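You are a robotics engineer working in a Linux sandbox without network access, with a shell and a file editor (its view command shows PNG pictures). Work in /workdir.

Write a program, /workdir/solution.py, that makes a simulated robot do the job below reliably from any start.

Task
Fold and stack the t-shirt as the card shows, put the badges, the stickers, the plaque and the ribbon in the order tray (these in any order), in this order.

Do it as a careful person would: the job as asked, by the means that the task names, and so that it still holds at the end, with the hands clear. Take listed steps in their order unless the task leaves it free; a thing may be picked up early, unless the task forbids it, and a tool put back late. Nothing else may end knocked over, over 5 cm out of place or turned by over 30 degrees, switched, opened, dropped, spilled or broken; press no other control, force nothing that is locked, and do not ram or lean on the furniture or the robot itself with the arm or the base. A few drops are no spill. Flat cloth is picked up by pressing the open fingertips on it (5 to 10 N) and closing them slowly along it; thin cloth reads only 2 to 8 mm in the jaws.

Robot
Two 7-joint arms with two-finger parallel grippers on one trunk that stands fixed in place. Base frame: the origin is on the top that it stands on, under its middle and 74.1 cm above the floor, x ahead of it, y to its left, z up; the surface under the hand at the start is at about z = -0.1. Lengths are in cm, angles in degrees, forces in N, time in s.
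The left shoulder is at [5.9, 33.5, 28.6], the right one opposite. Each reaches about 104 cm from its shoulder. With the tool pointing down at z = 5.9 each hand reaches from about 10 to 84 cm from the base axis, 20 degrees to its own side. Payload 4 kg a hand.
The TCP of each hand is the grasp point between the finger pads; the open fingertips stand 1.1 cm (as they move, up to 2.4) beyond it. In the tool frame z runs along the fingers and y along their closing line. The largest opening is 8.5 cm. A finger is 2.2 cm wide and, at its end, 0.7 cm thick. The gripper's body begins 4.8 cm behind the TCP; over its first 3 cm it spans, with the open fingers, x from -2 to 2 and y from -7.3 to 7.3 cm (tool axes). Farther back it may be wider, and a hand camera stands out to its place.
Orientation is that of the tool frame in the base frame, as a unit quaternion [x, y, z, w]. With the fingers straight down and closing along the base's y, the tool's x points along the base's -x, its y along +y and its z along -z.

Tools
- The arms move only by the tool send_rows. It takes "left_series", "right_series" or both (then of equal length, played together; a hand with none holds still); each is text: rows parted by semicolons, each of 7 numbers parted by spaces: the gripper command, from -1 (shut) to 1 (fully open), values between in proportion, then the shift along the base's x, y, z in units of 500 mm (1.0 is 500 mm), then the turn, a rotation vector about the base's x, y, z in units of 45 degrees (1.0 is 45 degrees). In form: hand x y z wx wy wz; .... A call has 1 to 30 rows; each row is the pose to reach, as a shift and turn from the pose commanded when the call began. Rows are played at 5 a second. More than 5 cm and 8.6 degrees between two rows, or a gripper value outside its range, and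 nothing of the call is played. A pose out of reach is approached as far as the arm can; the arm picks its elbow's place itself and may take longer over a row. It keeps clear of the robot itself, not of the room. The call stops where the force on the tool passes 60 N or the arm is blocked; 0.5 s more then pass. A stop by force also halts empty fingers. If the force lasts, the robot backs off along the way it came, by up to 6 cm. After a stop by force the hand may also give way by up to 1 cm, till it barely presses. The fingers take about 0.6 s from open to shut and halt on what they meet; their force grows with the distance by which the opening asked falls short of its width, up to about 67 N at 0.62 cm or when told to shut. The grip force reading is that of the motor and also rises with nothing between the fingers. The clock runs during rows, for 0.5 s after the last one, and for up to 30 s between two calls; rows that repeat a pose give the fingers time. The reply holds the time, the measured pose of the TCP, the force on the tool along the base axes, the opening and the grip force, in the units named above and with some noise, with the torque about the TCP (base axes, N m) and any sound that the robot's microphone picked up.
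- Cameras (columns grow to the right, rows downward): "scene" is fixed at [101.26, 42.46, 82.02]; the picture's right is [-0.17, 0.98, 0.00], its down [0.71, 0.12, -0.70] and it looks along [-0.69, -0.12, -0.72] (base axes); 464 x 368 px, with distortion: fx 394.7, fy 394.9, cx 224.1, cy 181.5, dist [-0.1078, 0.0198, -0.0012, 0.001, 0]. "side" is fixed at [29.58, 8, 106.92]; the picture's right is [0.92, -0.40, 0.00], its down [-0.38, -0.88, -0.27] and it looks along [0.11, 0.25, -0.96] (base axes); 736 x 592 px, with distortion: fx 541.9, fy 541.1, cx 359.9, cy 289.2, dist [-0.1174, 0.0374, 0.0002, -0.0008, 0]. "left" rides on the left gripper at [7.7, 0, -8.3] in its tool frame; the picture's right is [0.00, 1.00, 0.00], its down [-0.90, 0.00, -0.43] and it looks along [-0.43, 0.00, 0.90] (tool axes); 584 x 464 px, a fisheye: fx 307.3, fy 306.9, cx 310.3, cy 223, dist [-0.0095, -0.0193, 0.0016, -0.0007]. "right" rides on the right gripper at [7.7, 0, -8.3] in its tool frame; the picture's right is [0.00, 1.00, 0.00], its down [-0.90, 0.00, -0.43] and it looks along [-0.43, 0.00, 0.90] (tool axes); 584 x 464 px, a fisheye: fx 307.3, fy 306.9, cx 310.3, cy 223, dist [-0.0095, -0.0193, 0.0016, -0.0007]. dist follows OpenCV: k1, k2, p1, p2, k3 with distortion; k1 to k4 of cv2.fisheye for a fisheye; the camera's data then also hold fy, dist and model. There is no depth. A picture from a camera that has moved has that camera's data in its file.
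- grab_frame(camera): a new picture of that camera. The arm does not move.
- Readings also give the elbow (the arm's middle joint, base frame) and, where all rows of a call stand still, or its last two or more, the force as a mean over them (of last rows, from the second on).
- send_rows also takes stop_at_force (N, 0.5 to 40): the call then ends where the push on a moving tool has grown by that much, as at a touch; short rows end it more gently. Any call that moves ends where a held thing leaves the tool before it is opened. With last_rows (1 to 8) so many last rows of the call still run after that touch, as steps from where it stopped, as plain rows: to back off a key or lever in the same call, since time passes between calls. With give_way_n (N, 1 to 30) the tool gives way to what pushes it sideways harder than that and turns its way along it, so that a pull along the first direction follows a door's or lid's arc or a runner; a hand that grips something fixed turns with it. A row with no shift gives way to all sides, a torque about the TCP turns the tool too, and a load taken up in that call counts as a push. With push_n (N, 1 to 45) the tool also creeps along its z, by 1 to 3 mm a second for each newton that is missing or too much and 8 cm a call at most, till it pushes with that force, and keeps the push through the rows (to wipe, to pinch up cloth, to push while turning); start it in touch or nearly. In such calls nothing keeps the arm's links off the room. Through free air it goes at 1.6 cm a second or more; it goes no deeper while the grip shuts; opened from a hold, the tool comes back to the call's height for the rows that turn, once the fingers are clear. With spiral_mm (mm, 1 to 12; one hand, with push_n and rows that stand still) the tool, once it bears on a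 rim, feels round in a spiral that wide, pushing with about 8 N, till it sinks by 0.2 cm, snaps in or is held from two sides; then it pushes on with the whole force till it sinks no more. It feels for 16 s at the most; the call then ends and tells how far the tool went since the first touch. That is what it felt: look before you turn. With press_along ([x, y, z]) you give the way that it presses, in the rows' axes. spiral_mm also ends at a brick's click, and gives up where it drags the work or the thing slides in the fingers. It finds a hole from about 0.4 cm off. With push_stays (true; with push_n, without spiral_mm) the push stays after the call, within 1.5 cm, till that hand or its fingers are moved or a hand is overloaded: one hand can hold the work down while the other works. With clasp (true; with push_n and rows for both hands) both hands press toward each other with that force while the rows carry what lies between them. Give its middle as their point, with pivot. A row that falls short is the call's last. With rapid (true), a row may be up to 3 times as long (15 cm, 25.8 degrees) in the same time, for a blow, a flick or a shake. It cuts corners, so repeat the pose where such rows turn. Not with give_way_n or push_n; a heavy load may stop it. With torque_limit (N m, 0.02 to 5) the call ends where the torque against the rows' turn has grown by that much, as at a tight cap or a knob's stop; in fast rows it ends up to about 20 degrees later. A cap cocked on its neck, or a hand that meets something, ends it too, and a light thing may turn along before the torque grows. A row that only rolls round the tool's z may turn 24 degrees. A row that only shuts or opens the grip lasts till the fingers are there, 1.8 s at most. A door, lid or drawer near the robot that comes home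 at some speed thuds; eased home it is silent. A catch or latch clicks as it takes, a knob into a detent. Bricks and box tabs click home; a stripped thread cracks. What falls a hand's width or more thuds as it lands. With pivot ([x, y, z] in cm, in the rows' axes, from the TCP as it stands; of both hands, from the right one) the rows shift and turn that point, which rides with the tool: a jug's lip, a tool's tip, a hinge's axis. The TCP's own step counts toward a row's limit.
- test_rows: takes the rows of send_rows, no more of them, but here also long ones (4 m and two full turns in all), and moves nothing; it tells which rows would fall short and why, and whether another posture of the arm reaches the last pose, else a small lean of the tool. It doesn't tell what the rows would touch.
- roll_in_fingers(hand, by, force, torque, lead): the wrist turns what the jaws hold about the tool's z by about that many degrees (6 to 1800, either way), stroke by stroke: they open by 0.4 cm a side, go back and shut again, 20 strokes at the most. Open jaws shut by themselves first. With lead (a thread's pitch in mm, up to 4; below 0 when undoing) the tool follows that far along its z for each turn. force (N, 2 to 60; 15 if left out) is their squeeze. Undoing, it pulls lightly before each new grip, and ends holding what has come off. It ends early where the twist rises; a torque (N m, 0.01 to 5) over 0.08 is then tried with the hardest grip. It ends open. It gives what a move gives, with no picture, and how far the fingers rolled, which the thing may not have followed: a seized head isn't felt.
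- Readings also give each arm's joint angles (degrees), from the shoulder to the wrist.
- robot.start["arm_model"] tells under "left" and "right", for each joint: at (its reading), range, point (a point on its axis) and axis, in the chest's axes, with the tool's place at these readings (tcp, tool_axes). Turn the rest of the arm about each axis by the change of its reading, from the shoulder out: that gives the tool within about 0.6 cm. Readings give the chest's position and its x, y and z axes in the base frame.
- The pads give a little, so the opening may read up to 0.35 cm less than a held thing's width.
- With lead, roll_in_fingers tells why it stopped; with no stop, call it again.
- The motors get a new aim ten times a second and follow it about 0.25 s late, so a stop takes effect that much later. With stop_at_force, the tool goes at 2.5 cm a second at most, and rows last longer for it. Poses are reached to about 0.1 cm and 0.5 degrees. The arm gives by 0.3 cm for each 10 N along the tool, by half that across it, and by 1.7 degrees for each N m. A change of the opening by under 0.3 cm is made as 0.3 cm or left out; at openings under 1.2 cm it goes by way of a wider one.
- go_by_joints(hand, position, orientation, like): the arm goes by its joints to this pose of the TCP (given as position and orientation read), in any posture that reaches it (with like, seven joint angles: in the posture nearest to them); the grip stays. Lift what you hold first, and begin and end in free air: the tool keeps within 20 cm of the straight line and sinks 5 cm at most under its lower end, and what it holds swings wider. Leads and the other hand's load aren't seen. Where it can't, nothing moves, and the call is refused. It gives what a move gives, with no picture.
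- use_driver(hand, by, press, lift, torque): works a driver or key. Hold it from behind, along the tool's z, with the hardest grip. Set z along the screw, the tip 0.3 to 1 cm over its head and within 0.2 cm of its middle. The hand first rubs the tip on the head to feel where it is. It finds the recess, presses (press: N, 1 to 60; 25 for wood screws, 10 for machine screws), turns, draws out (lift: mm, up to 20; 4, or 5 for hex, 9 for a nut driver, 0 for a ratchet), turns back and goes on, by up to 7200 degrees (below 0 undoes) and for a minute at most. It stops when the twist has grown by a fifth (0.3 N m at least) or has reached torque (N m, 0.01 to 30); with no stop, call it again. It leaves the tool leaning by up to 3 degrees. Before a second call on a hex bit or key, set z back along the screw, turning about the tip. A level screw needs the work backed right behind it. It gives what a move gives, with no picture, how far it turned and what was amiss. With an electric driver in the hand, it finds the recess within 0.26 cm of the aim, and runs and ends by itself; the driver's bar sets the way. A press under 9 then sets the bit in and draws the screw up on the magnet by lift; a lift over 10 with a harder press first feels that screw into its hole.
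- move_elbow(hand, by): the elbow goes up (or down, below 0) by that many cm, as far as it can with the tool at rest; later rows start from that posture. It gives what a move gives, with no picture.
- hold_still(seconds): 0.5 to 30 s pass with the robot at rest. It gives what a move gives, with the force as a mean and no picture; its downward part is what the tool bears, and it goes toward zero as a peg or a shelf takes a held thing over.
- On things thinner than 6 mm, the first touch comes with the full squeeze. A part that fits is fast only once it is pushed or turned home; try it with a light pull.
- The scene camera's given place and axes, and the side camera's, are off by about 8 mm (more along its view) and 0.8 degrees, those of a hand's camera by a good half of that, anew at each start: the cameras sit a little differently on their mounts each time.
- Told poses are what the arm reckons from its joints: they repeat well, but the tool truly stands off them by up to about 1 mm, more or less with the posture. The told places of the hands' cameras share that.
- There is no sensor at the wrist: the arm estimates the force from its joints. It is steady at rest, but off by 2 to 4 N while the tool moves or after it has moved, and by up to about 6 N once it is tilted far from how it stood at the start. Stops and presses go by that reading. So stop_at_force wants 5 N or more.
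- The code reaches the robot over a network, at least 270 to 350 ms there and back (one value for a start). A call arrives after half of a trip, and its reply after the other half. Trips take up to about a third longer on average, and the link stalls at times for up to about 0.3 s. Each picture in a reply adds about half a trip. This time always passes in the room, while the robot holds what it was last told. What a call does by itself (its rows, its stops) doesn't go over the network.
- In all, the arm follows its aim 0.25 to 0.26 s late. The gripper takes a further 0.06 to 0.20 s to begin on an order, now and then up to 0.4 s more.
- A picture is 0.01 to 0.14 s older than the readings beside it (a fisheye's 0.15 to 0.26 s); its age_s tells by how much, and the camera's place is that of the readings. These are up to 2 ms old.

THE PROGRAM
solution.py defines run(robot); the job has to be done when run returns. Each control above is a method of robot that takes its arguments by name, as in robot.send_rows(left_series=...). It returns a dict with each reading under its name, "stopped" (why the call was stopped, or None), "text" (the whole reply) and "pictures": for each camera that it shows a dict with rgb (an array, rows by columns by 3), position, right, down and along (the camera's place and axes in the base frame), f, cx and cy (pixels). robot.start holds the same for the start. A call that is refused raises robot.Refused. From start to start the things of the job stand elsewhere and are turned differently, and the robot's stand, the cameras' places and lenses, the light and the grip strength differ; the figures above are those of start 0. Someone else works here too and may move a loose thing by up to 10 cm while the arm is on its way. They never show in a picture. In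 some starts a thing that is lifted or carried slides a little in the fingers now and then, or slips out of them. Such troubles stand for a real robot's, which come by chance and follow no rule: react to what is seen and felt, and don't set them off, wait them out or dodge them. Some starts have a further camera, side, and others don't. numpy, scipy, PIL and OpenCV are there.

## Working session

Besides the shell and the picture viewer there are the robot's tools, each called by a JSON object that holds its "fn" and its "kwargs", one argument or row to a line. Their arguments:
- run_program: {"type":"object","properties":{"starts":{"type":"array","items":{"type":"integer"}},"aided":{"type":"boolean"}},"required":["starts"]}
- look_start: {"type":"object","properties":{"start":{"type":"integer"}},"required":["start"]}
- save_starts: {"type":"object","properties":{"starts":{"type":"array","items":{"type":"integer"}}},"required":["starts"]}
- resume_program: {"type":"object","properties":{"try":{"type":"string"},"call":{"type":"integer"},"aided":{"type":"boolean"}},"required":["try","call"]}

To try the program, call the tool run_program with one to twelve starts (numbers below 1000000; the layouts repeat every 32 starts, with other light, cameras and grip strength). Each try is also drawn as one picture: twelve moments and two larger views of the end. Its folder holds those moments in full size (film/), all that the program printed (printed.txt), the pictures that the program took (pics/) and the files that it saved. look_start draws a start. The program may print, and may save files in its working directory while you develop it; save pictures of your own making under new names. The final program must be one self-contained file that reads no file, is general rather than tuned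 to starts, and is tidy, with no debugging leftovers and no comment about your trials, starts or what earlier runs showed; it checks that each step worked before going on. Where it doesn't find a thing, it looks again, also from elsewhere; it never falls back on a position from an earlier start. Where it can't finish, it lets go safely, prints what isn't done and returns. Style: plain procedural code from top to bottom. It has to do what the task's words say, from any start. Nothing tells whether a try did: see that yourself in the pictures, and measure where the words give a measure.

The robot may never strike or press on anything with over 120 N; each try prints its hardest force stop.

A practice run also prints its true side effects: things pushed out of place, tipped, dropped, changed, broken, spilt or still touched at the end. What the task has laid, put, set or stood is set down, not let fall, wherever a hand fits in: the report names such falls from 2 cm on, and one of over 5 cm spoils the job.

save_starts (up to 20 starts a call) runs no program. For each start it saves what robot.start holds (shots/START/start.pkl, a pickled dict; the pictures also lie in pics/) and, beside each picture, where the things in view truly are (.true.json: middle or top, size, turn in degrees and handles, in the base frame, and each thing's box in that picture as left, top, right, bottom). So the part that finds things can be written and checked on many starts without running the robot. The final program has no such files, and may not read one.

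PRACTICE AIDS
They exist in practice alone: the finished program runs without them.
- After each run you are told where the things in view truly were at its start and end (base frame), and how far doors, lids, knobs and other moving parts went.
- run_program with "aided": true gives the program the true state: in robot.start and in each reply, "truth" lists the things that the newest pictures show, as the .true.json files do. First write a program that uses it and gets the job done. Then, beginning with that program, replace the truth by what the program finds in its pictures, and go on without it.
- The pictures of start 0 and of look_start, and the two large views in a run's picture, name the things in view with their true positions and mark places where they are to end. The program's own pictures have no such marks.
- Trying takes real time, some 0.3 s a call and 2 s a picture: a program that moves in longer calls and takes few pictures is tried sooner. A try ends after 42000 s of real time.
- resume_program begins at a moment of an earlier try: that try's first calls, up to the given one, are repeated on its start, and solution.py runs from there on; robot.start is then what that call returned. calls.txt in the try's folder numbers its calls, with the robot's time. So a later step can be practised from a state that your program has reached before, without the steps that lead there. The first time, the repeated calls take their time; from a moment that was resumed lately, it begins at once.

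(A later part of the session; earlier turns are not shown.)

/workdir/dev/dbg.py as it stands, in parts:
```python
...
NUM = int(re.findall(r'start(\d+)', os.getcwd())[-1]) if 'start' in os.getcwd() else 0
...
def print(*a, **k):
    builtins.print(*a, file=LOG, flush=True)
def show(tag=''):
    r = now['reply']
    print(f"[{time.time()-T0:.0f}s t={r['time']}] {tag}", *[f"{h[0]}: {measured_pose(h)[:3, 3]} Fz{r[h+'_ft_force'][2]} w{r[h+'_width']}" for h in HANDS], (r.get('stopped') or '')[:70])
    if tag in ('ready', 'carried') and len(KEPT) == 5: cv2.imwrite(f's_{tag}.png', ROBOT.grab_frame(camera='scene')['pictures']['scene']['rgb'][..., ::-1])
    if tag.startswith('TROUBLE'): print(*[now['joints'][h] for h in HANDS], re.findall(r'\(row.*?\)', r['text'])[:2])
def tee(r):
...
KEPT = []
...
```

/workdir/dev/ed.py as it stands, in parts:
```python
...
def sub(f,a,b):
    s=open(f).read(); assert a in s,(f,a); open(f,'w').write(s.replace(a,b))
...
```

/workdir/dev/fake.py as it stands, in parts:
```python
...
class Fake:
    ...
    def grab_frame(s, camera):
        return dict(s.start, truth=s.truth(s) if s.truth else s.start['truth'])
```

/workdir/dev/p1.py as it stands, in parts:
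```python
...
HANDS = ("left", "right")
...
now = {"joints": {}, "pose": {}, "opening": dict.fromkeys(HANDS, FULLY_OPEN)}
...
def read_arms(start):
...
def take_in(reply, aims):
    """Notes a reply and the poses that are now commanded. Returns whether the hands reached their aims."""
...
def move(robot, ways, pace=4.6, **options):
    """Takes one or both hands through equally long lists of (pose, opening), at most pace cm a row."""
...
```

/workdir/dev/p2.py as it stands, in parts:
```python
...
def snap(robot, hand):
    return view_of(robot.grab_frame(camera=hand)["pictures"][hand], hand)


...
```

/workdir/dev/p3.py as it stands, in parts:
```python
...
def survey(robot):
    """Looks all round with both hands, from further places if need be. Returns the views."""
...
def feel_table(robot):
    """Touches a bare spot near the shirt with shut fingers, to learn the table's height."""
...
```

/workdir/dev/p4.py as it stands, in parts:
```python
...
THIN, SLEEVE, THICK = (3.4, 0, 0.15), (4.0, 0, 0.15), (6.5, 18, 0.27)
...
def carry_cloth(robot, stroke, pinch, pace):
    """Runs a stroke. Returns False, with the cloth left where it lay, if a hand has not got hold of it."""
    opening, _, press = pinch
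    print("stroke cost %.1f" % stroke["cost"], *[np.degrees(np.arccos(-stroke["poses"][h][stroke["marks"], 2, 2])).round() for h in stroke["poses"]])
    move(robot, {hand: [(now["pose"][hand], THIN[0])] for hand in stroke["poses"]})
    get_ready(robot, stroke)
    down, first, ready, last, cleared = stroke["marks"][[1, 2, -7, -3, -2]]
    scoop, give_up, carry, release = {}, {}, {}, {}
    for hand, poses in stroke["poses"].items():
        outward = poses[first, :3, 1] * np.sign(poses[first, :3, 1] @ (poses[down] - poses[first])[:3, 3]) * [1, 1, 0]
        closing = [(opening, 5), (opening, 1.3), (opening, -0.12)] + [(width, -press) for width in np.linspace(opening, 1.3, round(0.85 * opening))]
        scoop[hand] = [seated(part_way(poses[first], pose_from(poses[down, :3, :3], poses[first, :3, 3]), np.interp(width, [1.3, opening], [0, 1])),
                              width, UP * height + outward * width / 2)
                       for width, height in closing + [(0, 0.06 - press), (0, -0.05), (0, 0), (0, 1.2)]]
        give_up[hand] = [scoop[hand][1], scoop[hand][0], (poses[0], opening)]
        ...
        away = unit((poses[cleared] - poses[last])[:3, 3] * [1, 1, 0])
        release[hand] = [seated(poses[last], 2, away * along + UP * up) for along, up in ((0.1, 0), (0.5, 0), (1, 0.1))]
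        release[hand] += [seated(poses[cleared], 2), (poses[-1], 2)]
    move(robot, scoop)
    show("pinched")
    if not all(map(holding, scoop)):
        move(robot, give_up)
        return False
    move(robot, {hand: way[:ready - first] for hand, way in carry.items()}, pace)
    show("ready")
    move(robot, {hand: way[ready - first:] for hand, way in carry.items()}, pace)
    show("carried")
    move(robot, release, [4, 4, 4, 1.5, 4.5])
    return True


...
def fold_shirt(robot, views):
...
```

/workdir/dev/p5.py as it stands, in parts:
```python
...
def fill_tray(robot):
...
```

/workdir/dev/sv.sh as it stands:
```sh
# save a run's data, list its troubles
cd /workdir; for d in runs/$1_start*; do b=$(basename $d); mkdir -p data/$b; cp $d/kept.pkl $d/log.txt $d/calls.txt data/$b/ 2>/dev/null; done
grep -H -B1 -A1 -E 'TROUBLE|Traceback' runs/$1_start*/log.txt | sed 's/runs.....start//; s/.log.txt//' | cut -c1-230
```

View /workdir/dev/a.png

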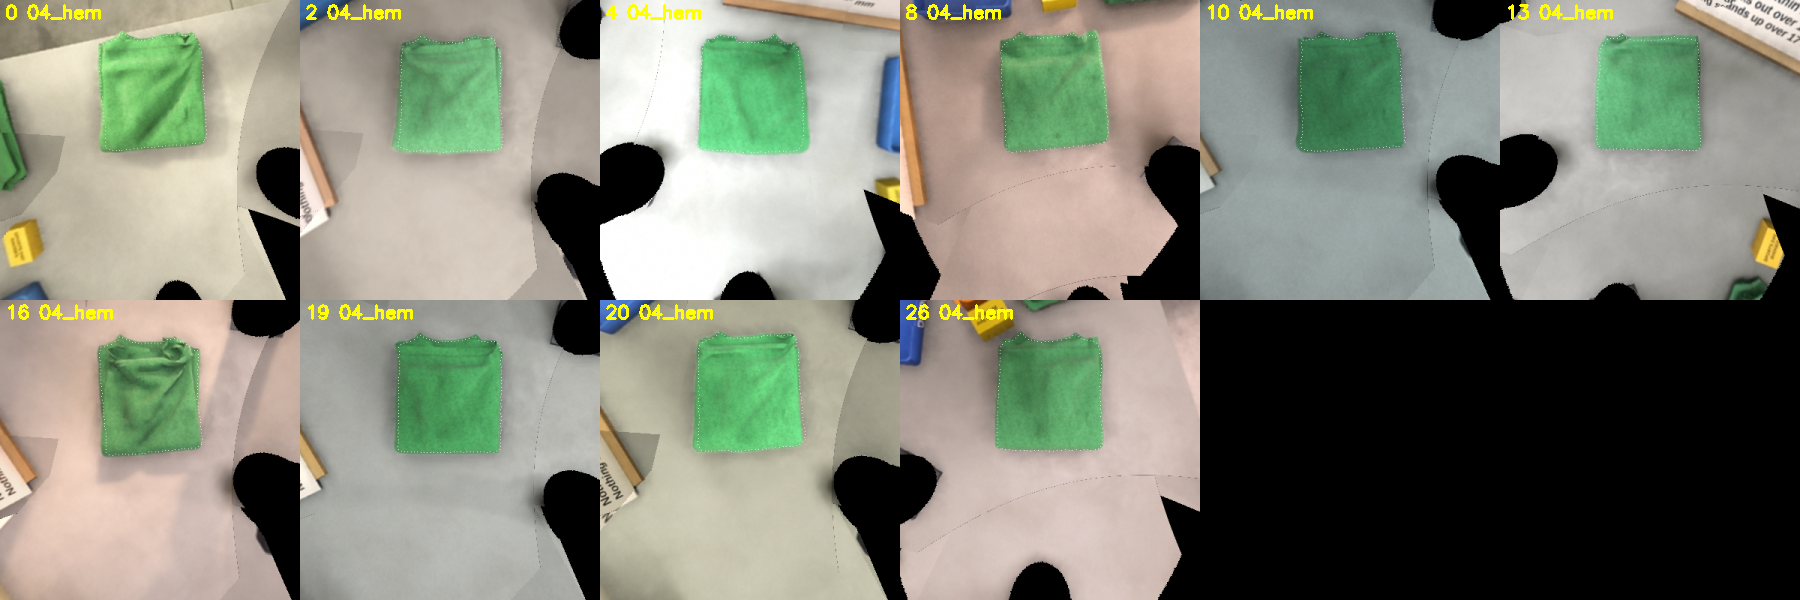

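```bash
cd /workdir/dev && cat > x.py <<'E'
from ed import *
sub('p4.py','''    move(robot, {hand: way[:ready - first] for hand, way in carry.items()}, pace)
    show("ready")
    move(robot, {hand: way[ready - first:] for hand, way in carry.items()}, pace)
    show("carried")
''','''    stops = [first, raised, lifted, ready, last] if pinch is THICK and len(carry) == 2 else [first, last]
    for start, end in zip(stops, stops[1:]):
        move(robot, {hand: way[start - first:end - first] for hand, way in carry.items()}, pace)
        show("carried" if len(stops) == 2 else "packet%d" % stops.index(end))
''')
sub('p4.py','''down, first, ready, last, cleared = stroke["marks"][[1, 2, -7, -3, -2]]''','''down, first, raised, lifted, ready, last, cleared = stroke["marks"][[1, 2, 3, 4, -7, -3, -2]]''')
sub('dbg.py','''    if tag in ('ready', 'carried') and len(KEPT) == 5: cv2.imwrite(f's_{tag}.png', ROBOT.grab_frame(camera='scene')['pictures']['scene']['rgb'][..., ::-1])
''','''    if tag.startswith('packet'):
        cv2.imwrite(f's_{tag}.png', ROBOT.grab_frame(camera='scene')['pictures']['scene']['rgb'][..., ::-1])
        V = [snap(ROBOT, h) for h in HANDS]
        for v in V: cv2.imwrite(f'{v["hand"][0]}_{tag}.png', v['rgb'][..., ::-1])
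        KEPT.append(dict(tag=tag, views=V, pose=dict(now['pose']), things=dict(things), room=dict(room), mounts=dict(mounts)))
''')
E
python3 x.py; cat > e17.py <<'E'
VAR = {0: (4.3, 5.2, 6.8), 26: (4.3, 5.2, 6.8), 1: (5.0, 5.5, 6.8), 8: (4.3, 5.2, 6.8), 14: (5.0, 5.5, 6.2), 20: (4.3, 5.2, 6.2), 9: (4.3, 5.2, 6.8), 28: (5.0, 5.5, 6.8),
       11: (4.3, 5.2, 6.8), 18: (4.3, 5.2, 6.8), 25: (4.3, 5.2, 6.8), 12: (4.3, 4.6, 6.2)}
HEM_SHORT, GRIP_IN, GRIP_HALF = VAR[NUM % 32]
def run2(robot):
    print(VAR[NUM % 32])
    read_arms(robot.start); take_in(robot.start, {})
    views = survey(robot); show('surveyed')
    feel_table(robot)
    fold_shirt(robot, views)
    fill_tray(robot)
E
bash mk.sh p1.py p2.py p3.py p4.py p5.py dbg.py e17.py; sleep 480; cat /tmp/o1 /tmp/o2 | cut -c1-200
```

```text
== 0 place 11.4 [16.  24.6 -0.1] 160.0 [6.1 2.  0.7 1.2 1.3 1.2 5.1] 50 14s
place 5.0 [37.2 16.7 -0.1] 90.0 [1.4 0.  0.9 4.1] 111 43s
4.1 | 0.9 | 1.1 | 1.8 | 8.3 | 0.8 | 274.6
== 1 place 21.3 [ 7.6 -2.8  0. ] 270.0 [8.  2.1 1.1 7.8 1.5 5.3 3.4] 53 15s
place 1.2 [32.5 -2.3  0. ] 180.0 [2.  0.  1.1 0.1] 39 26s
0.1 | 1.1 | 6.7 | 3.6 | 5.7 | 0.0 | PULL 4.5 | 282.3
== 2 place 6.8 [18.8 16.9 -0.4] 250.0 [7.5 1.9 0.4 2.  0.3 1.3 1. ] 119 29s
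place 4.6 [38.   6.2 -0.4] 170.0 [1.4 0.1 1.  3.5] 119 60s
3.5 | 1.0 | 1.4 | 5.0 | 1.2 | 1.3 | 258.1
== 3 place 29.9 [ 12.  -27.   -0.9] 20.0 [9.7 4.7 3.3 5.3 1.4 5.7 9.4] 97 26s
place 3.8 [16.5 -2.2 -0.9] 270.0 [1.8 0.  3.1 0.7] 85 50s
0.7 | 4.3 | 5.7 | 1.7 | 11.4 | 0.0 | PULL 1.7 | 323.8
== 4 place 29.8 [ 14.1 -26.1  -0.2] 20.0 [14.5  7.7  1.6  2.9  1.5  5.8 10.4] 56 17s
place 5.5 [10.9 -3.3 -0.2] 280.0 [1.8 0.  5.1 0.4] 85 41s
0.4 | 5.4 | 4.0 | 1.4 | 14.0 | 0.0 | PULL 1.8 | 311.0
== 5 place 22.0 [16.4 17.7 -0.3] 250.0 [21.7 10.9  0.5  2.   4.9  1.   2.8] 124 32s
place 1.7 [17.9 -2.8 -0.3] 270.0 [1.7 0.  1.  0.7] 54 45s
0.7 | 1.0 | 1.6 | 7.9 | 2.9 | 1.0 | 271.7
== 6 place 15.7 [ 5.9 -3.9 -0.3] 290.0 [7.5 2.6 1.1 4.9 0.6 5.5 0.9] 130 34s
place 1.2 [39.3 -4.3 -0.3] 180.0 [1.7 0.  1.1 0.1] 52 48s
0.1 | 1.1 | 3.3 | 4.7 | 1.6 | 7.4 | 270.6
== 7 place 34.1 [ 11.5 -26.4  -0.3] 20.0 [12.   6.6  4.   5.8  1.4  5.7 10.6] 78 20s
place 3.1 [ 15.9 -21.   -0.3] 20.0 [3.5 0.3 1.4 1.3] 62 37s
1.3 | 1.4 | 6.1 | 2.1 | 11.9 | 0.0 | PULL 1.8 | 319.2
== 8 4.5 w0.81 l row 5/29 ball 14 tip [ 27.1 -27.1   9.7] obs [ 35.7 -29.5  17.2   2.7] q[71. 49. -0. 67.  2. 58. 42.]
0.9 | 0.0 | 2.2 | 0.0 | PULL 5.9 | 0.1 | PULL 5.0 | 313.8
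== 9 place 34.2 [ 15.1 -26.5  -0.2] 30.0 [18.3  7.3  1.1  2.3  2.2  5.7 15.5] 71 19s
place 11.4 [10.9 -1.8 -0.2] 280.0 [1.9 0.  3.7 7.7] 107 46s
7.7 | 3.7 | 1.7 | 1.7 | 14.5 | 0.0 | PULL 1.7 | 291.5
== 10 place 13.1 [ 41.2 -28.5   0. ] 90.0 [5.2 0.5 1.5 0.8 1.5 7.5 1.3] 168 39s
place 0.4 [40.7 -5.5  0. ] 180.0 [1.7 0.  0.3 0.1] 27 46s
0.1 | 0.3 | 0.0 | 1.3 | 1.1 | 0.0 | PULL 3.9 | 273.8
== 11 0.2 | 1.0 | 1.7 | 0.2 | 1.0 | 3.7 | SHORT 2.2 | 276.0
== 14 place 28.7 [ 4.5 -4.6 -0. ] 280.0 [14.5  9.   1.1  7.3  0.4  5.9  5. ] 77 25s
place 4.6 [30.4 -2.6 -0. ] 190.0 [2.1 0.  1.1 3.5] 85 47s
3.5 | 1.1 | 7.5 | 1.0 | 4.9 | 0.0 | PULL 4.2 | 273.5
== 15 place 13.9 [ 6.5 -4.2 -0.2] 280.0 [3.8 1.1 1.1 3.8 0.  7.2 0.7] 118 32s
place 1.2 [36.3  1.6 -0.2] 180.0 [1.5 0.  1.1 0.1] 47 44s
0.1 | 1.1 | 2.9 | 0.0 | 1.6 | 0.0 | PULL 1.5 | 296.7
== 16 place 12.6 [18.7 17.4 -0.2] 240.0 [15.7  5.6  0.4  3.3  0.3  1.9  1.1] 173 44s
place 4.8 [37.9 -3.9 -0.2] 180.0 [1.8 0.  1.2 3.6] 117 75s
3.6 | 1.2 | 2.4 | 0.2 | 1.0 | 1.9 | 258.5
== 18 place 17.6 [ 23.  -21.2  -0.4] 80.0 [ 1.   0.   0.4  0.2  2.  14.7  0.3] 432 154s
place 1.4 [24.1  6.6 -0.4] 340.0 [0.1 0.  0.4 1. ] 63 171s
1.0 | 0.4 | 0.1 | 3.4 | 0.2 | 0.0 | PULL 15.6 w0.77 l row 14/23 ball 19 tip [  4.4 -48.4  26.1] obs [  6.  -33.   28.6   7. ] q[  63.   82.  -35.   18.  -48.   80. -131.]
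SHORT 0.1 | 322.6
== 19 place 8.5 [20.1 17.8 -0.8] 240.0 [8.6 1.3 0.4 2.1 0.2 3.6 0.9] 186 45s
place 1.1 [ 23.1 -18.6  -0.8] 0.0 [1.  0.1 0.4 0.6] 56 60s
0.6 | 0.4 | 6.5 | 0.1 | 0.9 | 3.6 | 244.7
== 20 place 15.5 [17.2 19.2 -0.5] 240.0 [19.2  8.1  0.4  2.   0.6  1.9  2.5] 114 29s
place 3.9 [32.3  0.5 -0.5] 190.0 [1.8 0.  0.4 3.4] 107 54s
3.4 | 0.4 | 2.1 | 0.5 | 2.9 | 1.9 | 270.5
```

{"fn": "run_program", "kwargs": {
  "starts": [0,26,1,8,14,20,9,28,11,18,25,12],
  "aided": true
}}

```text
start 0: the program ran to its end; ended at 720 s after 300 calls; force stops 0; side effects: none; picture: runs/023_start0/film.png
truly, at the start (base frame, cm): green t-shirt middle [19.3, 19.2, 3.1], its own corners (two of the hem, then the upper outer ends) [[25.7, 14.5, 0.1], [19.6, 18.5, 0.1], [21.8, 30.0, 0.0], [18.6, 9.8, 0.0]], the middle of its top edge [14.3, 26.3, 0.4], 21% lying open; badges middle [38.5, 32.8, 1.2], turned 133.0 degrees; order tray top [33.2, 52.4, 0.4], turned 56.0 degrees; stickers middle [63.5, 36.4, 1.7], turned 133.0 degrees; plaque middle [49.9, 39.4, 0.9], turned 130.0 degrees; ribbon middle [60.0, 41.8, 1.2], turned -51.0 degrees; folded green t-shirt middle [57.1, 21.8, 2.9]; order tray middle [33.2, 52.4, 1.5], turned 56.0 degrees; folded green t-shirt middle [56.2, 21.8, 0.9]
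truly, at the end (base frame, cm): green t-shirt middle [58.1, 21.5, 5.2], its own corners (two of the hem, then the upper outer ends) [[48.2, 26.7, 5.1], [56.1, 29.8, 4.8], [60.0, 23.8, 4.5], [59.6, 24.4, 6.5]], the middle of its top edge [51.2, 28.6, 5.6], 27% lying open; badges middle [38.9, 56.5, 1.7], turned 56.0 degrees; order tray top [33.2, 52.4, 0.4], turned 56.0 degrees; stickers middle [33.4, 58.9, 2.1], turned 128.0 degrees; plaque middle [34.5, 49.8, 1.3], turned 146.0 degrees; ribbon middle [28.8, 53.1, 1.6], turned -25.0 degrees; order tray middle [33.2, 52.4, 1.5], turned 56.0 degrees

start 26: the program ran to its end; ended at 1095 s after 486 calls; force stops 0; side effects: none; picture: runs/023_start26/film.png
truly, at the start (base frame, cm): green t-shirt middle [24.1, 11.9, 2.5], its own corners (two of the hem, then the upper outer ends) [[28.8, 5.5, -0.6], [24.1, 11.2, -0.6], [29.6, 21.5, -0.6], [20.6, 3.1, -0.6]], the middle of its top edge [21.4, 20.2, -0.2], 20% lying open; badges middle [39.6, 33.4, 0.8], turned 136.0 degrees; order tray top [33.4, 53.3, -0.3], turned 25.0 degrees; stickers middle [42.5, 39.6, 0.9], turned 59.0 degrees; plaque middle [50.0, 45.6, 0.3], turned 140.0 degrees; ribbon middle [54.1, 52.8, 0.6], turned 60.0 degrees; order tray middle [33.4, 53.3, 0.7], turned 25.0 degrees; folded green t-shirt middle [59.1, 30.0, 2.3]; folded green t-shirt middle [58.3, 29.9, 0.3]
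truly, at the end (base frame, cm): green t-shirt middle [62.3, 30.0, 5.1], its own corners (two of the hem, then the upper outer ends) [[50.3, 32.6, 4.7], [53.9, 37.6, 5.1], [60.4, 26.5, 3.7], [64.4, 31.2, 6.2]], the middle of its top edge [60.6, 36.1, 6.4], 27% lying open; badges middle [33.5, 51.6, 1.2], turned -155.0 degrees; order tray top [33.4, 53.4, -0.3], turned 25.0 degrees; stickers middle [40.1, 54.7, 1.3], turned 38.0 degrees; plaque middle [50.0, 45.6, 0.3], turned 140.0 degrees; ribbon middle [54.1, 52.8, 0.6], turned 60.0 degrees; folded green t-shirt middle [59.1, 30.0, 2.1]; folded green t-shirt middle [58.3, 29.9, 0.2]; order tray middle [33.4, 53.4, 0.7], turned 25.0 degrees

start 1: the program ran to its end; ended at 795 s after 327 calls; force stops 0; side effects: badge box broken; picture: runs/023_start1/film.png
truly, at the start (base frame, cm): green t-shirt middle [29.1, -14.9, 3.2], its own corners (two of the hem, then the upper outer ends) [[26.0, -22.2, 0.1], [28.5, -15.4, 0.1], [40.1, -14.8, 0.1], [19.8, -16.5, 0.1]], the middle of its top edge [34.8, -8.4, 0.5], 21% lying open; badges middle [42.7, -36.7, 1.5], turned 37.0 degrees; order tray top [61.4, -33.7, 0.4], turned -43.0 degrees; stickers middle [48.5, -40.5, 1.7], turned -39.0 degrees; plaque middle [52.6, -46.8, 1.1], turned 67.0 degrees; ribbon middle [59.6, -53.2, 1.3], turned -172.0 degrees; folded green t-shirt middle [33.5, -53.8, 3.0]; folded green t-shirt middle [33.3, -53.0, 1.0]; order tray middle [61.4, -33.7, 1.5], turned -43.0 degrees
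truly, at the end (base frame, cm): green t-shirt middle [33.1, -54.3, 5.2], its own corners (two of the hem, then the upper outer ends) [[35.6, -44.6, 4.8], [41.4, -48.2, 4.7], [32.0, -52.4, 5.6], [36.7, -56.3, 6.4]], the middle of its top edge [38.6, -45.0, 4.3], 26% lying open; badges middle [64.6, -32.9, 1.9], turned 48.0 degrees; order tray top [61.4, -33.7, 0.4], turned -43.0 degrees; stickers middle [65.3, -39.6, 2.1], turned -43.0 degrees; plaque middle [57.0, -33.7, 1.5], turned 47.0 degrees; ribbon middle [59.7, -27.7, 1.7], turned 160.0 degrees; order tray middle [61.4, -33.7, 1.5], turned -43.0 degrees; folded green t-shirt middle [33.6, -53.8, 2.9]; folded green t-shirt middle [33.4, -53.0, 0.9]

start 8: the program ran to its end; ended at 712 s after 299 calls; force stops 0; side effects: none; picture: runs/023_start8/film.png
truly, at the start (base frame, cm): green t-shirt middle [32.3, -27.6, 2.9], its own corners (two of the hem, then the upper outer ends) [[27.0, -33.5, -0.1], [31.6, -27.8, -0.1], [42.7, -31.2, -0.2], [23.0, -26.0, -0.2]], the middle of its top edge [39.9, -23.4, 0.2], 21% lying open; badges middle [44.9, -44.6, 1.1], turned 49.0 degrees; order tray top [63.1, -39.7, 0.1], turned -49.0 degrees; stickers middle [54.4, -52.1, 1.4], turned -47.0 degrees; plaque middle [60.0, -57.9, 0.8], turned 62.0 degrees; ribbon middle [50.3, -73.7, 1.0], turned -45.0 degrees; folded green t-shirt middle [36.4, -62.3, 2.7]; folded green t-shirt middle [36.4, -61.4, 0.7]
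truly, at the end (base frame, cm): green t-shirt middle [35.7, -62.9, 5.1], its own corners (two of the hem, then the upper outer ends) [[40.0, -54.0, 4.8], [44.1, -57.0, 5.4], [33.6, -60.0, 5.4], [39.8, -64.0, 5.2]], the middle of its top edge [43.4, -55.7, 5.3], 25% lying open; badges middle [64.7, -46.4, 1.5], turned 41.0 degrees; order tray top [63.1, -39.7, 0.1], turned -49.0 degrees; stickers middle [69.8, -41.5, 1.8], turned 8.0 degrees; plaque middle [60.2, -41.2, 1.2], turned 41.0 degrees; ribbon middle [64.4, -36.1, 1.5], turned -50.0 degrees; order tray middle [63.1, -39.7, 1.3], turned -49.0 degrees; folded green t-shirt middle [36.5, -62.3, 2.6]; folded green t-shirt middle [36.4, -61.4, 0.7]

start 14: the program ran to its end; ended at 824 s after 355 calls; force stops 0; side effects: none; picture: runs/023_start14/film.png
truly, at the start (base frame, cm): green t-shirt middle [26.5, -11.5, 3.1], its own corners (two of the hem, then the upper outer ends) [[20.1, -16.2, 0.1], [25.7, -11.5, 0.1], [36.0, -17.1, 0.1], [17.7, -8.0, 0.1]], the middle of its top edge [34.8, -8.8, 0.5], 21% lying open; badges middle [40.8, -38.3, 1.3], turned 35.0 degrees; order tray top [57.0, -26.9, 0.4], turned -49.0 degrees; stickers middle [51.8, -43.7, 1.6], turned -27.0 degrees; plaque middle [54.4, -52.8, 1.0], turned 60.0 degrees; ribbon middle [48.1, -64.6, 1.4], turned -158.0 degrees; folded green t-shirt middle [31.5, -53.8, 3.0]; folded green t-shirt middle [31.4, -53.0, 1.0]; order tray middle [57.0, -26.9, 1.5], turned -49.0 degrees
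truly, at the end (base frame, cm): green t-shirt middle [29.8, -54.5, 5.1], its own corners (two of the hem, then the upper outer ends) [[33.6, -44.8, 4.8], [38.5, -49.4, 5.4], [27.9, -52.3, 4.4], [31.7, -55.5, 5.5]], the middle of its top edge [37.2, -46.8, 4.8], 28% lying open; badges middle [57.4, -32.5, 1.7], turned 41.0 degrees; order tray top [57.0, -26.9, 0.4], turned -49.0 degrees; stickers middle [62.7, -27.2, 2.0], turned -6.0 degrees; plaque middle [52.8, -27.4, 1.4], turned 41.0 degrees; ribbon middle [57.0, -22.3, 1.8], turned -117.0 degrees; order tray middle [57.0, -26.9, 1.5], turned -49.0 degrees; folded green t-shirt middle [31.5, -53.8, 2.9]; folded green t-shirt middle [31.4, -52.9, 0.9]

start 20: the program ran to its end; ended at 772 s after 312 calls; force stops 0; side effects: none; picture: runs/023_start20/film.png
truly, at the start (base frame, cm): green t-shirt middle [32.0, -17.9, 2.7], its own corners (two of the hem, then the upper outer ends) [[25.9, -22.9, -0.4], [31.2, -18.0, -0.4], [41.8, -23.0, -0.4], [23.0, -14.9, -0.4]], the middle of its top edge [40.1, -14.8, 0.0], 21% lying open; badges middle [45.6, -35.7, 0.9], turned 42.0 degrees; order tray top [59.0, -27.1, -0.1], turned -35.0 degrees; stickers middle [51.5, -39.9, 1.0], turned -39.0 degrees; plaque middle [57.8, -46.5, 0.5], turned 44.0 degrees; ribbon middle [65.4, -52.1, 0.7], turned 51.0 degrees; folded green t-shirt middle [41.5, -56.8, 2.5]; folded green t-shirt middle [41.4, -55.9, 0.5]; order tray middle [59.0, -27.1, 1.0], turned -35.0 degrees
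truly, at the end (base frame, cm): green t-shirt middle [40.7, -56.9, 4.9], its own corners (two of the hem, then the upper outer ends) [[44.1, -46.0, 4.7], [49.2, -50.4, 4.8], [39.3, -53.0, 4.7], [39.9, -58.3, 4.9]], the middle of its top edge [47.4, -49.2, 5.2], 27% lying open; badges middle [62.6, -32.5, 1.4], turned 55.0 degrees; order tray top [59.0, -27.1, -0.1], turned -35.0 degrees; stickers middle [63.5, -25.9, 1.4], turned -28.0 degrees; plaque middle [56.7, -28.5, 0.9], turned 55.0 degrees; ribbon middle [52.5, -24.9, 1.1], turned 46.0 degrees; order tray middle [59.0, -27.1, 1.0], turned -35.0 degrees; folded green t-shirt middle [41.5, -56.8, 2.4]; folded green t-shirt middle [41.4, -55.9, 0.5]

start 9: the program ran to its end; ended at 886 s after 355 calls; force stops 0; side effects: none; picture: runs/023_start9/film.png
truly, at the start (base frame, cm): green t-shirt middle [18.6, -3.4, 3.0], its own corners (two of the hem, then the upper outer ends) [[14.1, -9.9, 0.0], [17.9, -3.7, 0.0], [29.4, -5.6, -0.1], [9.2, -3.0, -0.1]], the middle of its top edge [25.6, 1.8, 0.3], 21% lying open; badges middle [39.7, -29.8, 1.2], turned 23.0 degrees; order tray top [53.8, -18.9, 0.2], turned -26.0 degrees; stickers middle [44.0, -36.6, 1.5], turned -54.0 degrees; plaque middle [50.6, -41.1, 0.9], turned 39.0 degrees; ribbon middle [55.3, -47.6, 1.1], turned -51.0 degrees; folded green t-shirt middle [28.2, -47.9, 2.8]; folded green t-shirt middle [28.1, -47.0, 0.8]; order tray middle [53.8, -18.9, 1.4], turned -26.0 degrees
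truly, at the end (base frame, cm): green t-shirt middle [27.2, -49.2, 4.9], its own corners (two of the hem, then the upper outer ends) [[31.9, -39.1, 5.2], [36.9, -43.7, 5.2], [25.8, -49.3, 5.5], [29.6, -50.9, 5.5]], the middle of its top edge [34.1, -42.3, 5.0], 28% lying open; badges middle [59.1, -23.7, 1.6], turned -26.0 degrees; order tray top [54.4, -19.5, 0.2], turned -26.0 degrees; stickers middle [52.1, -20.0, 1.9], turned -51.0 degrees; plaque middle [60.9, -18.1, 1.3], turned -26.0 degrees; ribbon middle [49.3, -14.6, 1.5], turned -78.0 degrees; order tray middle [54.4, -19.5, 1.4], turned -26.0 degrees; folded green t-shirt middle [28.2, -47.8, 2.7]

start 28: the program ran to its end; ended at 947 s after 380 calls; force stops 0; side effects: none; picture: runs/023_start28/film.png
truly, at the start (base frame, cm): green t-shirt middle [15.8, -13.0, 2.3], its own corners (two of the hem, then the upper outer ends) [[9.0, -17.0, -0.7], [15.0, -13.0, -0.7], [24.7, -19.5, -0.8], [7.4, -8.6, -0.8]], the middle of its top edge [24.3, -11.2, -0.4], 21% lying open; badges middle [34.0, -32.7, 0.6], turned 49.0 degrees; order tray top [52.4, -27.7, -0.5], turned -25.0 degrees; stickers middle [39.3, -38.0, 0.7], turned -56.0 degrees; plaque middle [45.2, -45.8, 0.2], turned 42.0 degrees; ribbon middle [49.3, -50.1, 0.4], turned -44.0 degrees; folded green t-shirt middle [24.4, -50.1, 2.1]; folded green t-shirt middle [24.4, -49.3, 0.1]; order tray middle [52.4, -27.7, 0.5], turned -25.0 degrees
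truly, at the end (base frame, cm): green t-shirt middle [23.5, -50.6, 4.4], its own corners (two of the hem, then the upper outer ends) [[28.4, -41.0, 4.4], [33.1, -45.1, 4.4], [25.7, -53.4, 4.3], [23.0, -49.6, 4.8]], the middle of its top edge [31.4, -43.1, 4.7], 26% lying open; badges middle [55.9, -31.8, 1.0], turned 65.0 degrees; order tray top [52.4, -27.7, -0.5], turned -25.0 degrees; stickers middle [50.7, -29.1, 1.0], turned -133.0 degrees; plaque middle [48.4, -22.8, 0.6], turned -25.0 degrees; ribbon middle [59.0, -26.1, 0.8], turned -98.0 degrees; order tray middle [52.4, -27.7, 0.5], turned -25.0 degrees; folded green t-shirt middle [24.6, -50.0, 2.0]; folded green t-shirt middle [24.4, -49.2, 0.1]

start 11: the program ran to its end; ended at 755 s after 305 calls; force stops 0; side effects: none; picture: runs/023_start11/film.png
truly, at the start (base frame, cm): green t-shirt middle [29.7, -10.0, 3.2], its own corners (two of the hem, then the upper outer ends) [[22.7, -13.8, 0.1], [28.9, -10.0, 0.1], [38.3, -16.9, 0.1], [21.5, -5.4, 0.1]], the middle of its top edge [38.2, -8.6, 0.5], 20% lying open; badges middle [31.2, -39.1, 1.4], turned 3.0 degrees; order tray top [49.3, -44.0, 0.4], turned -87.0 degrees; stickers middle [35.2, -47.8, 1.5], turned -79.0 degrees; plaque middle [33.4, -57.1, 1.0], turned -25.0 degrees; ribbon middle [23.8, -64.1, 1.3], turned -82.0 degrees; order tray middle [49.3, -44.0, 1.4], turned -87.0 degrees; folded green t-shirt middle [13.1, -50.8, 3.0]; folded green t-shirt middle [13.5, -50.1, 1.0]
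truly, at the end (base frame, cm): green t-shirt middle [14.3, -50.6, 5.1], its own corners (two of the hem, then the upper outer ends) [[25.1, -46.0, 3.9], [24.0, -49.6, 5.1], [12.8, -51.8, 5.6], [11.8, -47.1, 5.7]], the middle of its top edge [23.4, -49.4, 5.2], 26% lying open; badges middle [46.3, -50.1, 1.8], turned 3.0 degrees; order tray top [49.3, -44.0, 0.4], turned -87.0 degrees; stickers middle [53.7, -49.7, 1.9], turned -61.0 degrees; plaque middle [46.3, -42.6, 1.3], turned 3.0 degrees; ribbon middle [53.9, -42.2, 1.7], turned -63.0 degrees; order tray middle [49.3, -44.0, 1.4], turned -87.0 degrees; folded green t-shirt middle [12.7, -50.8, 2.8]; folded green t-shirt middle [13.5, -50.1, 0.9]

start 18: the program ran to its end; ended at 802 s after 315 calls; force stops 0; side effects: none; picture: runs/023_start18/film.png
truly, at the start (base frame, cm): green t-shirt middle [26.5, -27.5, 2.8], its own corners (two of the hem, then the upper outer ends) [[18.6, -28.1, -0.2], [25.8, -27.2, -0.2], [31.6, -37.3, -0.3], [20.9, -19.9, -0.3]], the middle of its top edge [34.9, -29.6, 0.2], 20% lying open; badges middle [28.6, -56.7, 1.0], turned -3.0 degrees; order tray top [43.7, -60.9, 0.0], turned -86.0 degrees; stickers middle [20.1, -53.4, 1.2], turned -105.0 degrees; plaque middle [27.0, -70.4, 0.7], turned -1.0 degrees; ribbon middle [28.1, -64.5, 0.9], turned -100.0 degrees; folded green t-shirt middle [2.7, -61.3, 2.6]; folded green t-shirt middle [3.3, -60.7, 0.6]; order tray middle [43.7, -60.9, 1.1], turned -86.0 degrees
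truly, at the end (base frame, cm): green t-shirt middle [1.6, -64.0, 4.5], its own corners (two of the hem, then the upper outer ends) [[14.3, -56.4, 6.3], [12.6, -68.8, 4.6], [2.4, -66.4, 5.3], [-10.9, -61.0, -0.8]], the middle of its top edge [5.7, -66.4, 5.7], 34% lying open; badges middle [41.9, -66.8, 1.4], turned 4.0 degrees; order tray top [43.7, -60.9, 0.0], turned -86.0 degrees; stickers middle [41.9, -60.9, 1.5], turned -45.0 degrees; plaque middle [46.1, -55.4, 1.0], turned 3.0 degrees; ribbon middle [47.6, -62.3, 1.3], turned -156.0 degrees; order tray middle [43.7, -60.9, 1.1], turned -86.0 degrees

start 25: the program ran to its end; ended at 859 s after 347 calls; force stops 0; side effects: none; picture: runs/023_start25/film.png
truly, at the start (base frame, cm): green t-shirt middle [30.9, -13.2, 2.7], its own corners (two of the hem, then the upper outer ends) [[23.2, -15.0, -0.4], [30.2, -13.0, -0.4], [37.4, -22.2, -0.4], [24.3, -6.6, -0.4]], the middle of its top edge [39.6, -14.1, 0.0], 21% lying open; badges middle [25.4, -42.5, 0.9], turned -7.0 degrees; order tray top [44.2, -52.2, -0.1], turned -115.0 degrees; stickers middle [25.2, -51.6, 1.2], turned -89.0 degrees; plaque middle [24.6, -58.0, 0.5], turned -2.0 degrees; ribbon middle [22.5, -67.1, 0.8], turned -120.0 degrees; folded green t-shirt middle [6.8, -52.7, 2.5]; folded green t-shirt middle [7.3, -52.1, 0.5]; order tray middle [44.2, -52.2, 1.1], turned -115.0 degrees
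truly, at the end (base frame, cm): green t-shirt middle [30.4, -50.1, 1.9], its own corners (two of the hem, then the upper outer ends) [[40.5, -41.5, 4.9], [45.7, -44.1, 0.9], [34.8, -49.6, 2.4], [11.1, -55.1, 4.1]], the middle of its top edge [32.8, -52.1, 3.7], 34% lying open; badges middle [40.1, -56.6, 1.3], turned -115.0 degrees; order tray top [44.3, -52.2, -0.1], turned -115.0 degrees; stickers middle [42.8, -50.5, 1.6], turned -39.0 degrees; plaque middle [49.3, -47.8, 0.9], turned 65.0 degrees; ribbon middle [45.0, -59.0, 1.2], turned -85.0 degrees; order tray middle [44.3, -52.2, 1.1], turned -115.0 degrees; folded green t-shirt middle [6.8, -52.7, 2.4]; folded green t-shirt middle [7.3, -52.1, 0.4]

start 12: the program ran to its end; ended at 834 s after 319 calls; force stops 0; side effects: none; picture: runs/023_start12/film.png
truly, at the start (base frame, cm): green t-shirt middle [22.8, -1.8, 3.1], its own corners (two of the hem, then the upper outer ends) [[19.9, -9.1, 0.0], [22.2, -2.2, 0.0], [33.8, -1.5, 0.0], [13.5, -3.5, 0.0]], the middle of its top edge [28.4, 4.9, 0.4], 21% lying open; badges middle [38.5, -28.8, 1.3], turned 27.0 degrees; order tray top [62.2, -22.7, 0.3], turned -27.0 degrees; stickers middle [45.2, -32.1, 1.4], turned -40.0 degrees; plaque middle [49.6, -40.9, 0.8], turned 48.0 degrees; ribbon middle [54.4, -46.5, 1.2], turned -69.0 degrees; folded green t-shirt middle [34.2, -50.9, 2.9]; folded green t-shirt middle [34.1, -50.1, 0.9]; order tray middle [62.2, -22.7, 1.3], turned -27.0 degrees
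truly, at the end (base frame, cm): green t-shirt middle [34.0, -53.9, 5.8], its own corners (two of the hem, then the upper outer ends) [[37.2, -41.5, 5.3], [43.0, -46.9, 5.7], [32.1, -54.1, 5.4], [33.1, -53.9, 6.0]], the middle of its top edge [41.4, -52.4, 7.0], 27% lying open; badges middle [65.8, -27.9, 1.7], turned -27.0 degrees; order tray top [62.2, -22.7, 0.3], turned -27.0 degrees; stickers middle [67.6, -22.2, 1.8], turned -7.0 degrees; plaque middle [58.8, -25.0, 1.2], turned -27.0 degrees; ribbon middle [62.7, -19.6, 1.6], turned -36.0 degrees; order tray middle [62.2, -22.7, 1.3], turned -27.0 degrees
```

```bash
cd /workdir/dev; bash sv.sh 023; cat /tmp/o1 /tmp/o2 | grep -E "TROUBLE|w[01]\." | cut -c1-200; python3 ev.py 023; for s in 0 26 1 8 14 20 9 28 11 18 25 12; do echo $s $(grep -B2 packet1 ../runs/023_start$s/log.txt | grep -oE "stroke.*|w[0-9.]+") $(grep -o "'short': [0-9]*" ../runs/023_start$s/log.txt); done
```

```text
26-Trying again: the plaque has been moved
26:[2971s t=1094.7] TROUBLE not all things would go into the tray l: [50.  45.8 15.3] Fz-0.7 w8.47 r: [ 45.9 -13.3  31.4] Fz-0.4 w8.52 
26-[  -1.5   28.2   25.6   97.3  -18.4   57.7 -162.1] [ 25.3  18.4  -1.1  78.6   0.4  83.  119.7] []
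== 8 4.5 w0.81 l row 5/29 ball 14 tip [ 27.1 -27.1   9.7] obs [ 35.7 -29.5  17.2   2.7] q[71. 49. -0. 67.  2. 58. 42.]
4.5 | 8.0 w0.79 r row 4/11 ball 12 tip [ 32.1 -28.6  -0.4] obs [ 35.  -29.6   2.1   0.9] q[  8.  33.  -1. 138.  -2.  11. 147.]
1.0 | 0.4 | 0.1 | 3.4 | 0.2 | 0.0 | PULL 15.6 w0.77 l row 14/23 ball 19 tip [  4.4 -48.4  26.1] obs [  6.  -33.   28.6   7. ] q[  63.   82.  -35.   18.  -48.   80. -131.]
0 corners (0.0,-8.4) (1.3,10.2) (21.4,7.4) (20.5,-8.4) neck (19.6,0.9) hem (20.4,-2.6) (17.0,5.2) top 8.0 | pile (-0.6,-6.6) (-0.8,7.2) (19.4,9.6) (19.5,-9.0) 4.1
1 corners (0.1,-7.8) (0.9,9.6) (20.5,8.3) (20.0,-8.5) neck (20.7,-0.9) hem (19.2,-3.5) (19.8,3.3) top 7.6 | pile (-0.7,-6.4) (-0.8,7.4) (19.4,9.6) (19.5,-8.8) 4.1
8 corners (0.5,9.2) (20.5,8.7) (19.4,-8.7) (-0.0,-8.4) neck (20.3,0.5) hem (19.1,-3.1) (19.9,1.9) top 7.3 | pile (-0.6,7.4) (19.5,9.6) (19.4,-8.9) (-0.6,-6.5) 4.1
9 corners (-0.6,-8.5) (0.1,10.1) (20.7,8.8) (19.9,-8.6) neck (18.9,0.5) hem (19.7,-3.3) (19.9,3.4) top 7.8 | pile (-0.5,-6.7) (-0.6,7.2) (19.6,9.4) (19.6,-9.1) 4.1
11 corners (2.6,-8.3) (3.7,10.0) (24.1,6.7) (23.1,-8.9) neck (21.3,0.2) hem (23.4,-2.9) (21.9,0.5) top 7.5 | pile (-0.4,-6.5) (-0.4,7.4) (19.7,9.5) (19.7,-9.0) 4.0
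12 corners (-1.5,-5.9) (4.0,12.1) (21.5,8.3) (19.5,-9.5) neck (14.6,6.5) hem (19.8,-4.0) (19.8,4.0) top 12.0 | pile (-0.5,-6.6) (-0.6,7.2) (19.6,9.5) (19.7,-9.0) 4.1
14 corners (-0.3,-9.8) (-0.4,8.7) (18.8,8.9) (19.1,-10.3) neck (19.9,0.0) hem (19.1,-4.0) (18.7,2.7) top 7.1 | pile (-0.5,-6.7) (-0.6,7.2) (19.6,9.5) (19.7,-9.1) 4.1
18 corners (-2.0,-5.3) (5.5,12.4) (25.7,7.0) (23.6,-8.9) neck (14.0,5.3) hem (22.3,-4.9) (21.0,7.5) top 9.0 | pile (-0.6,-6.3) (-0.5,7.6) (19.7,9.5) (19.6,-9.0) 4.0
20 corners (1.2,-9.5) (0.8,9.0) (21.7,7.5) (21.0,-9.2) neck (20.5,-0.4) hem (20.7,-5.0) (20.8,1.7) top 8.1 | pile (-0.5,-6.5) (-0.4,7.3) (19.6,9.5) (19.6,-9.0) 4.1
25 corners (-2.5,-2.4) (2.1,7.4) (29.4,4.2) (25.2,-9.7) neck (17.4,4.3) hem (25.0,-1.9) (25.0,1.1) top 8.8 | pile (-0.5,-6.6) (-0.5,7.4) (19.6,9.6) (19.6,-8.9) 4.0
26 corners (-2.7,-4.2) (5.1,12.4) (21.0,8.3) (19.3,-9.4) neck (13.5,5.9) hem (19.3,-3.3) (19.6,2.8) top 11.3 | pile (-0.5,-6.6) (-0.6,7.2) (19.5,9.5) (19.6,-9.0) 4.0
28 corners (0.7,-9.4) (0.6,8.1) (20.3,7.9) (19.9,-8.2) neck (20.8,0.5) hem (20.3,-3.1) (20.5,3.1) top 8.0 | pile (-0.3,-6.7) (-0.5,7.2) (19.7,9.5) (19.8,-9.0) 4.1
0 stroke cost 2.9 [ 8. 16. 23. 16. 11. 14. 18. 17. 20. 26. 29. 27. 26.] [10. 7. 18. 5. 6. 10. 15. 11. 28. 45. 46. 40. 38.] w0.65 w0.65 w0.65 w0.65 'short': 0
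26 stroke cost 1.3 [ 9. 9. 19. 6. 11. 7. 17. 15. 20. 28. 33. 30. 27.] [ 9. 11. 20. 13. 9. 12. 22. 18. 27. 40. 40. 38. 33.] w0.68 w0.32 w0.68 w0.32 'short': 0
1 stroke cost 1.8 [10. 6. 17. 7. 10. 23. 55. 51. 38. 42. 41. 39. 39.] [ 3. 8. 19. 12. 11. 1. 8. 6. 23. 42. 46. 42. 33.] w0.68 w0.59 w0.65 w0.59 'short': 0
8 stroke cost 2.6 [ 8. 6. 17. 4. 6. 24. 70. 66. 51. 49. 48. 45. 50.] [ 3. 7. 19. 14. 9. 3. 10. 7. 24. 45. 47. 45. 35.] w0.67 w0.73 w0.64 w0.73 'short': 0
14 stroke cost 2.7 [11. 6. 17. 7. 12. 23. 54. 51. 38. 41. 40. 43. 40.] [ 1. 8. 19. 12. 10. 1. 9. 6. 22. 42. 46. 40. 34.] w0.65 w0.61 w0.65 w0.61 'short': 0
20 stroke cost 2.0 [ 8. 6. 17. 8. 12. 23. 61. 58. 47. 46. 45. 43. 46.] [ 3. 9. 19. 10. 9. 2. 8. 7. 24. 45. 46. 43. 35.] w0.64 w0.56 w0.6 w0.56 'short': 0
9 stroke cost 1.7 [ 9. 10. 18. 15. 13. 20. 47. 50. 47. 57. 53. 48. 51.] [ 8. 10. 20. 3. 18. 3. 19. 20. 24. 40. 44. 40. 30.] w0.61 w0.65 w0.61 w0.61 'short': 0
28 stroke cost 2.3 [ 8. 9. 17. 18. 15. 23. 62. 65. 48. 51. 47. 49. 50.] [ 9. 11. 21. 9. 14. 4. 22. 23. 25. 41. 46. 40. 30.] w0.69 w0.69 w0.39 w0.64 'short': 0
11 stroke cost 5.1 [ 9. 7. 18. 10. 11. 15. 77. 64. 28. 38. 38. 35. 33.] [10. 17. 23. 12. 10. 5. 3. 7. 22. 45. 47. 46. 36.] w0.56 w0.73 w0.56 w0.73 'short': 7
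18 stroke cost 5.5 [ 8. 10. 18. 7. 8. 10. 99. 82. 50. 48. 47. 44. 48.] [10. 9. 18. 21. 19. 10. 24. 19. 23. 40. 43. 41. 27.] w0.48 w0.76 w0.48 w0.76 'short': 3
25 stroke cost 18.5 [ 18. 16. 23. 16. 9. 14. 109. 78. 30. 37. 37. 35. 33.] [ 3. 8. 19. 9. 18. 7. 5. 9. 24. 46. 48. 46. 37.] w0.52 w0.69 w0.48 w0.69 'short': 9
12 stroke cost 1.9 [11. 12. 20. 17. 15. 24. 52. 51. 51. 59. 53. 49. 54.] [11. 12. 21. 11. 16. 4. 21. 20. 23. 37. 40. 37. 29.] w0.48 w0.68 w0.48 w0.44 'short': 0
```

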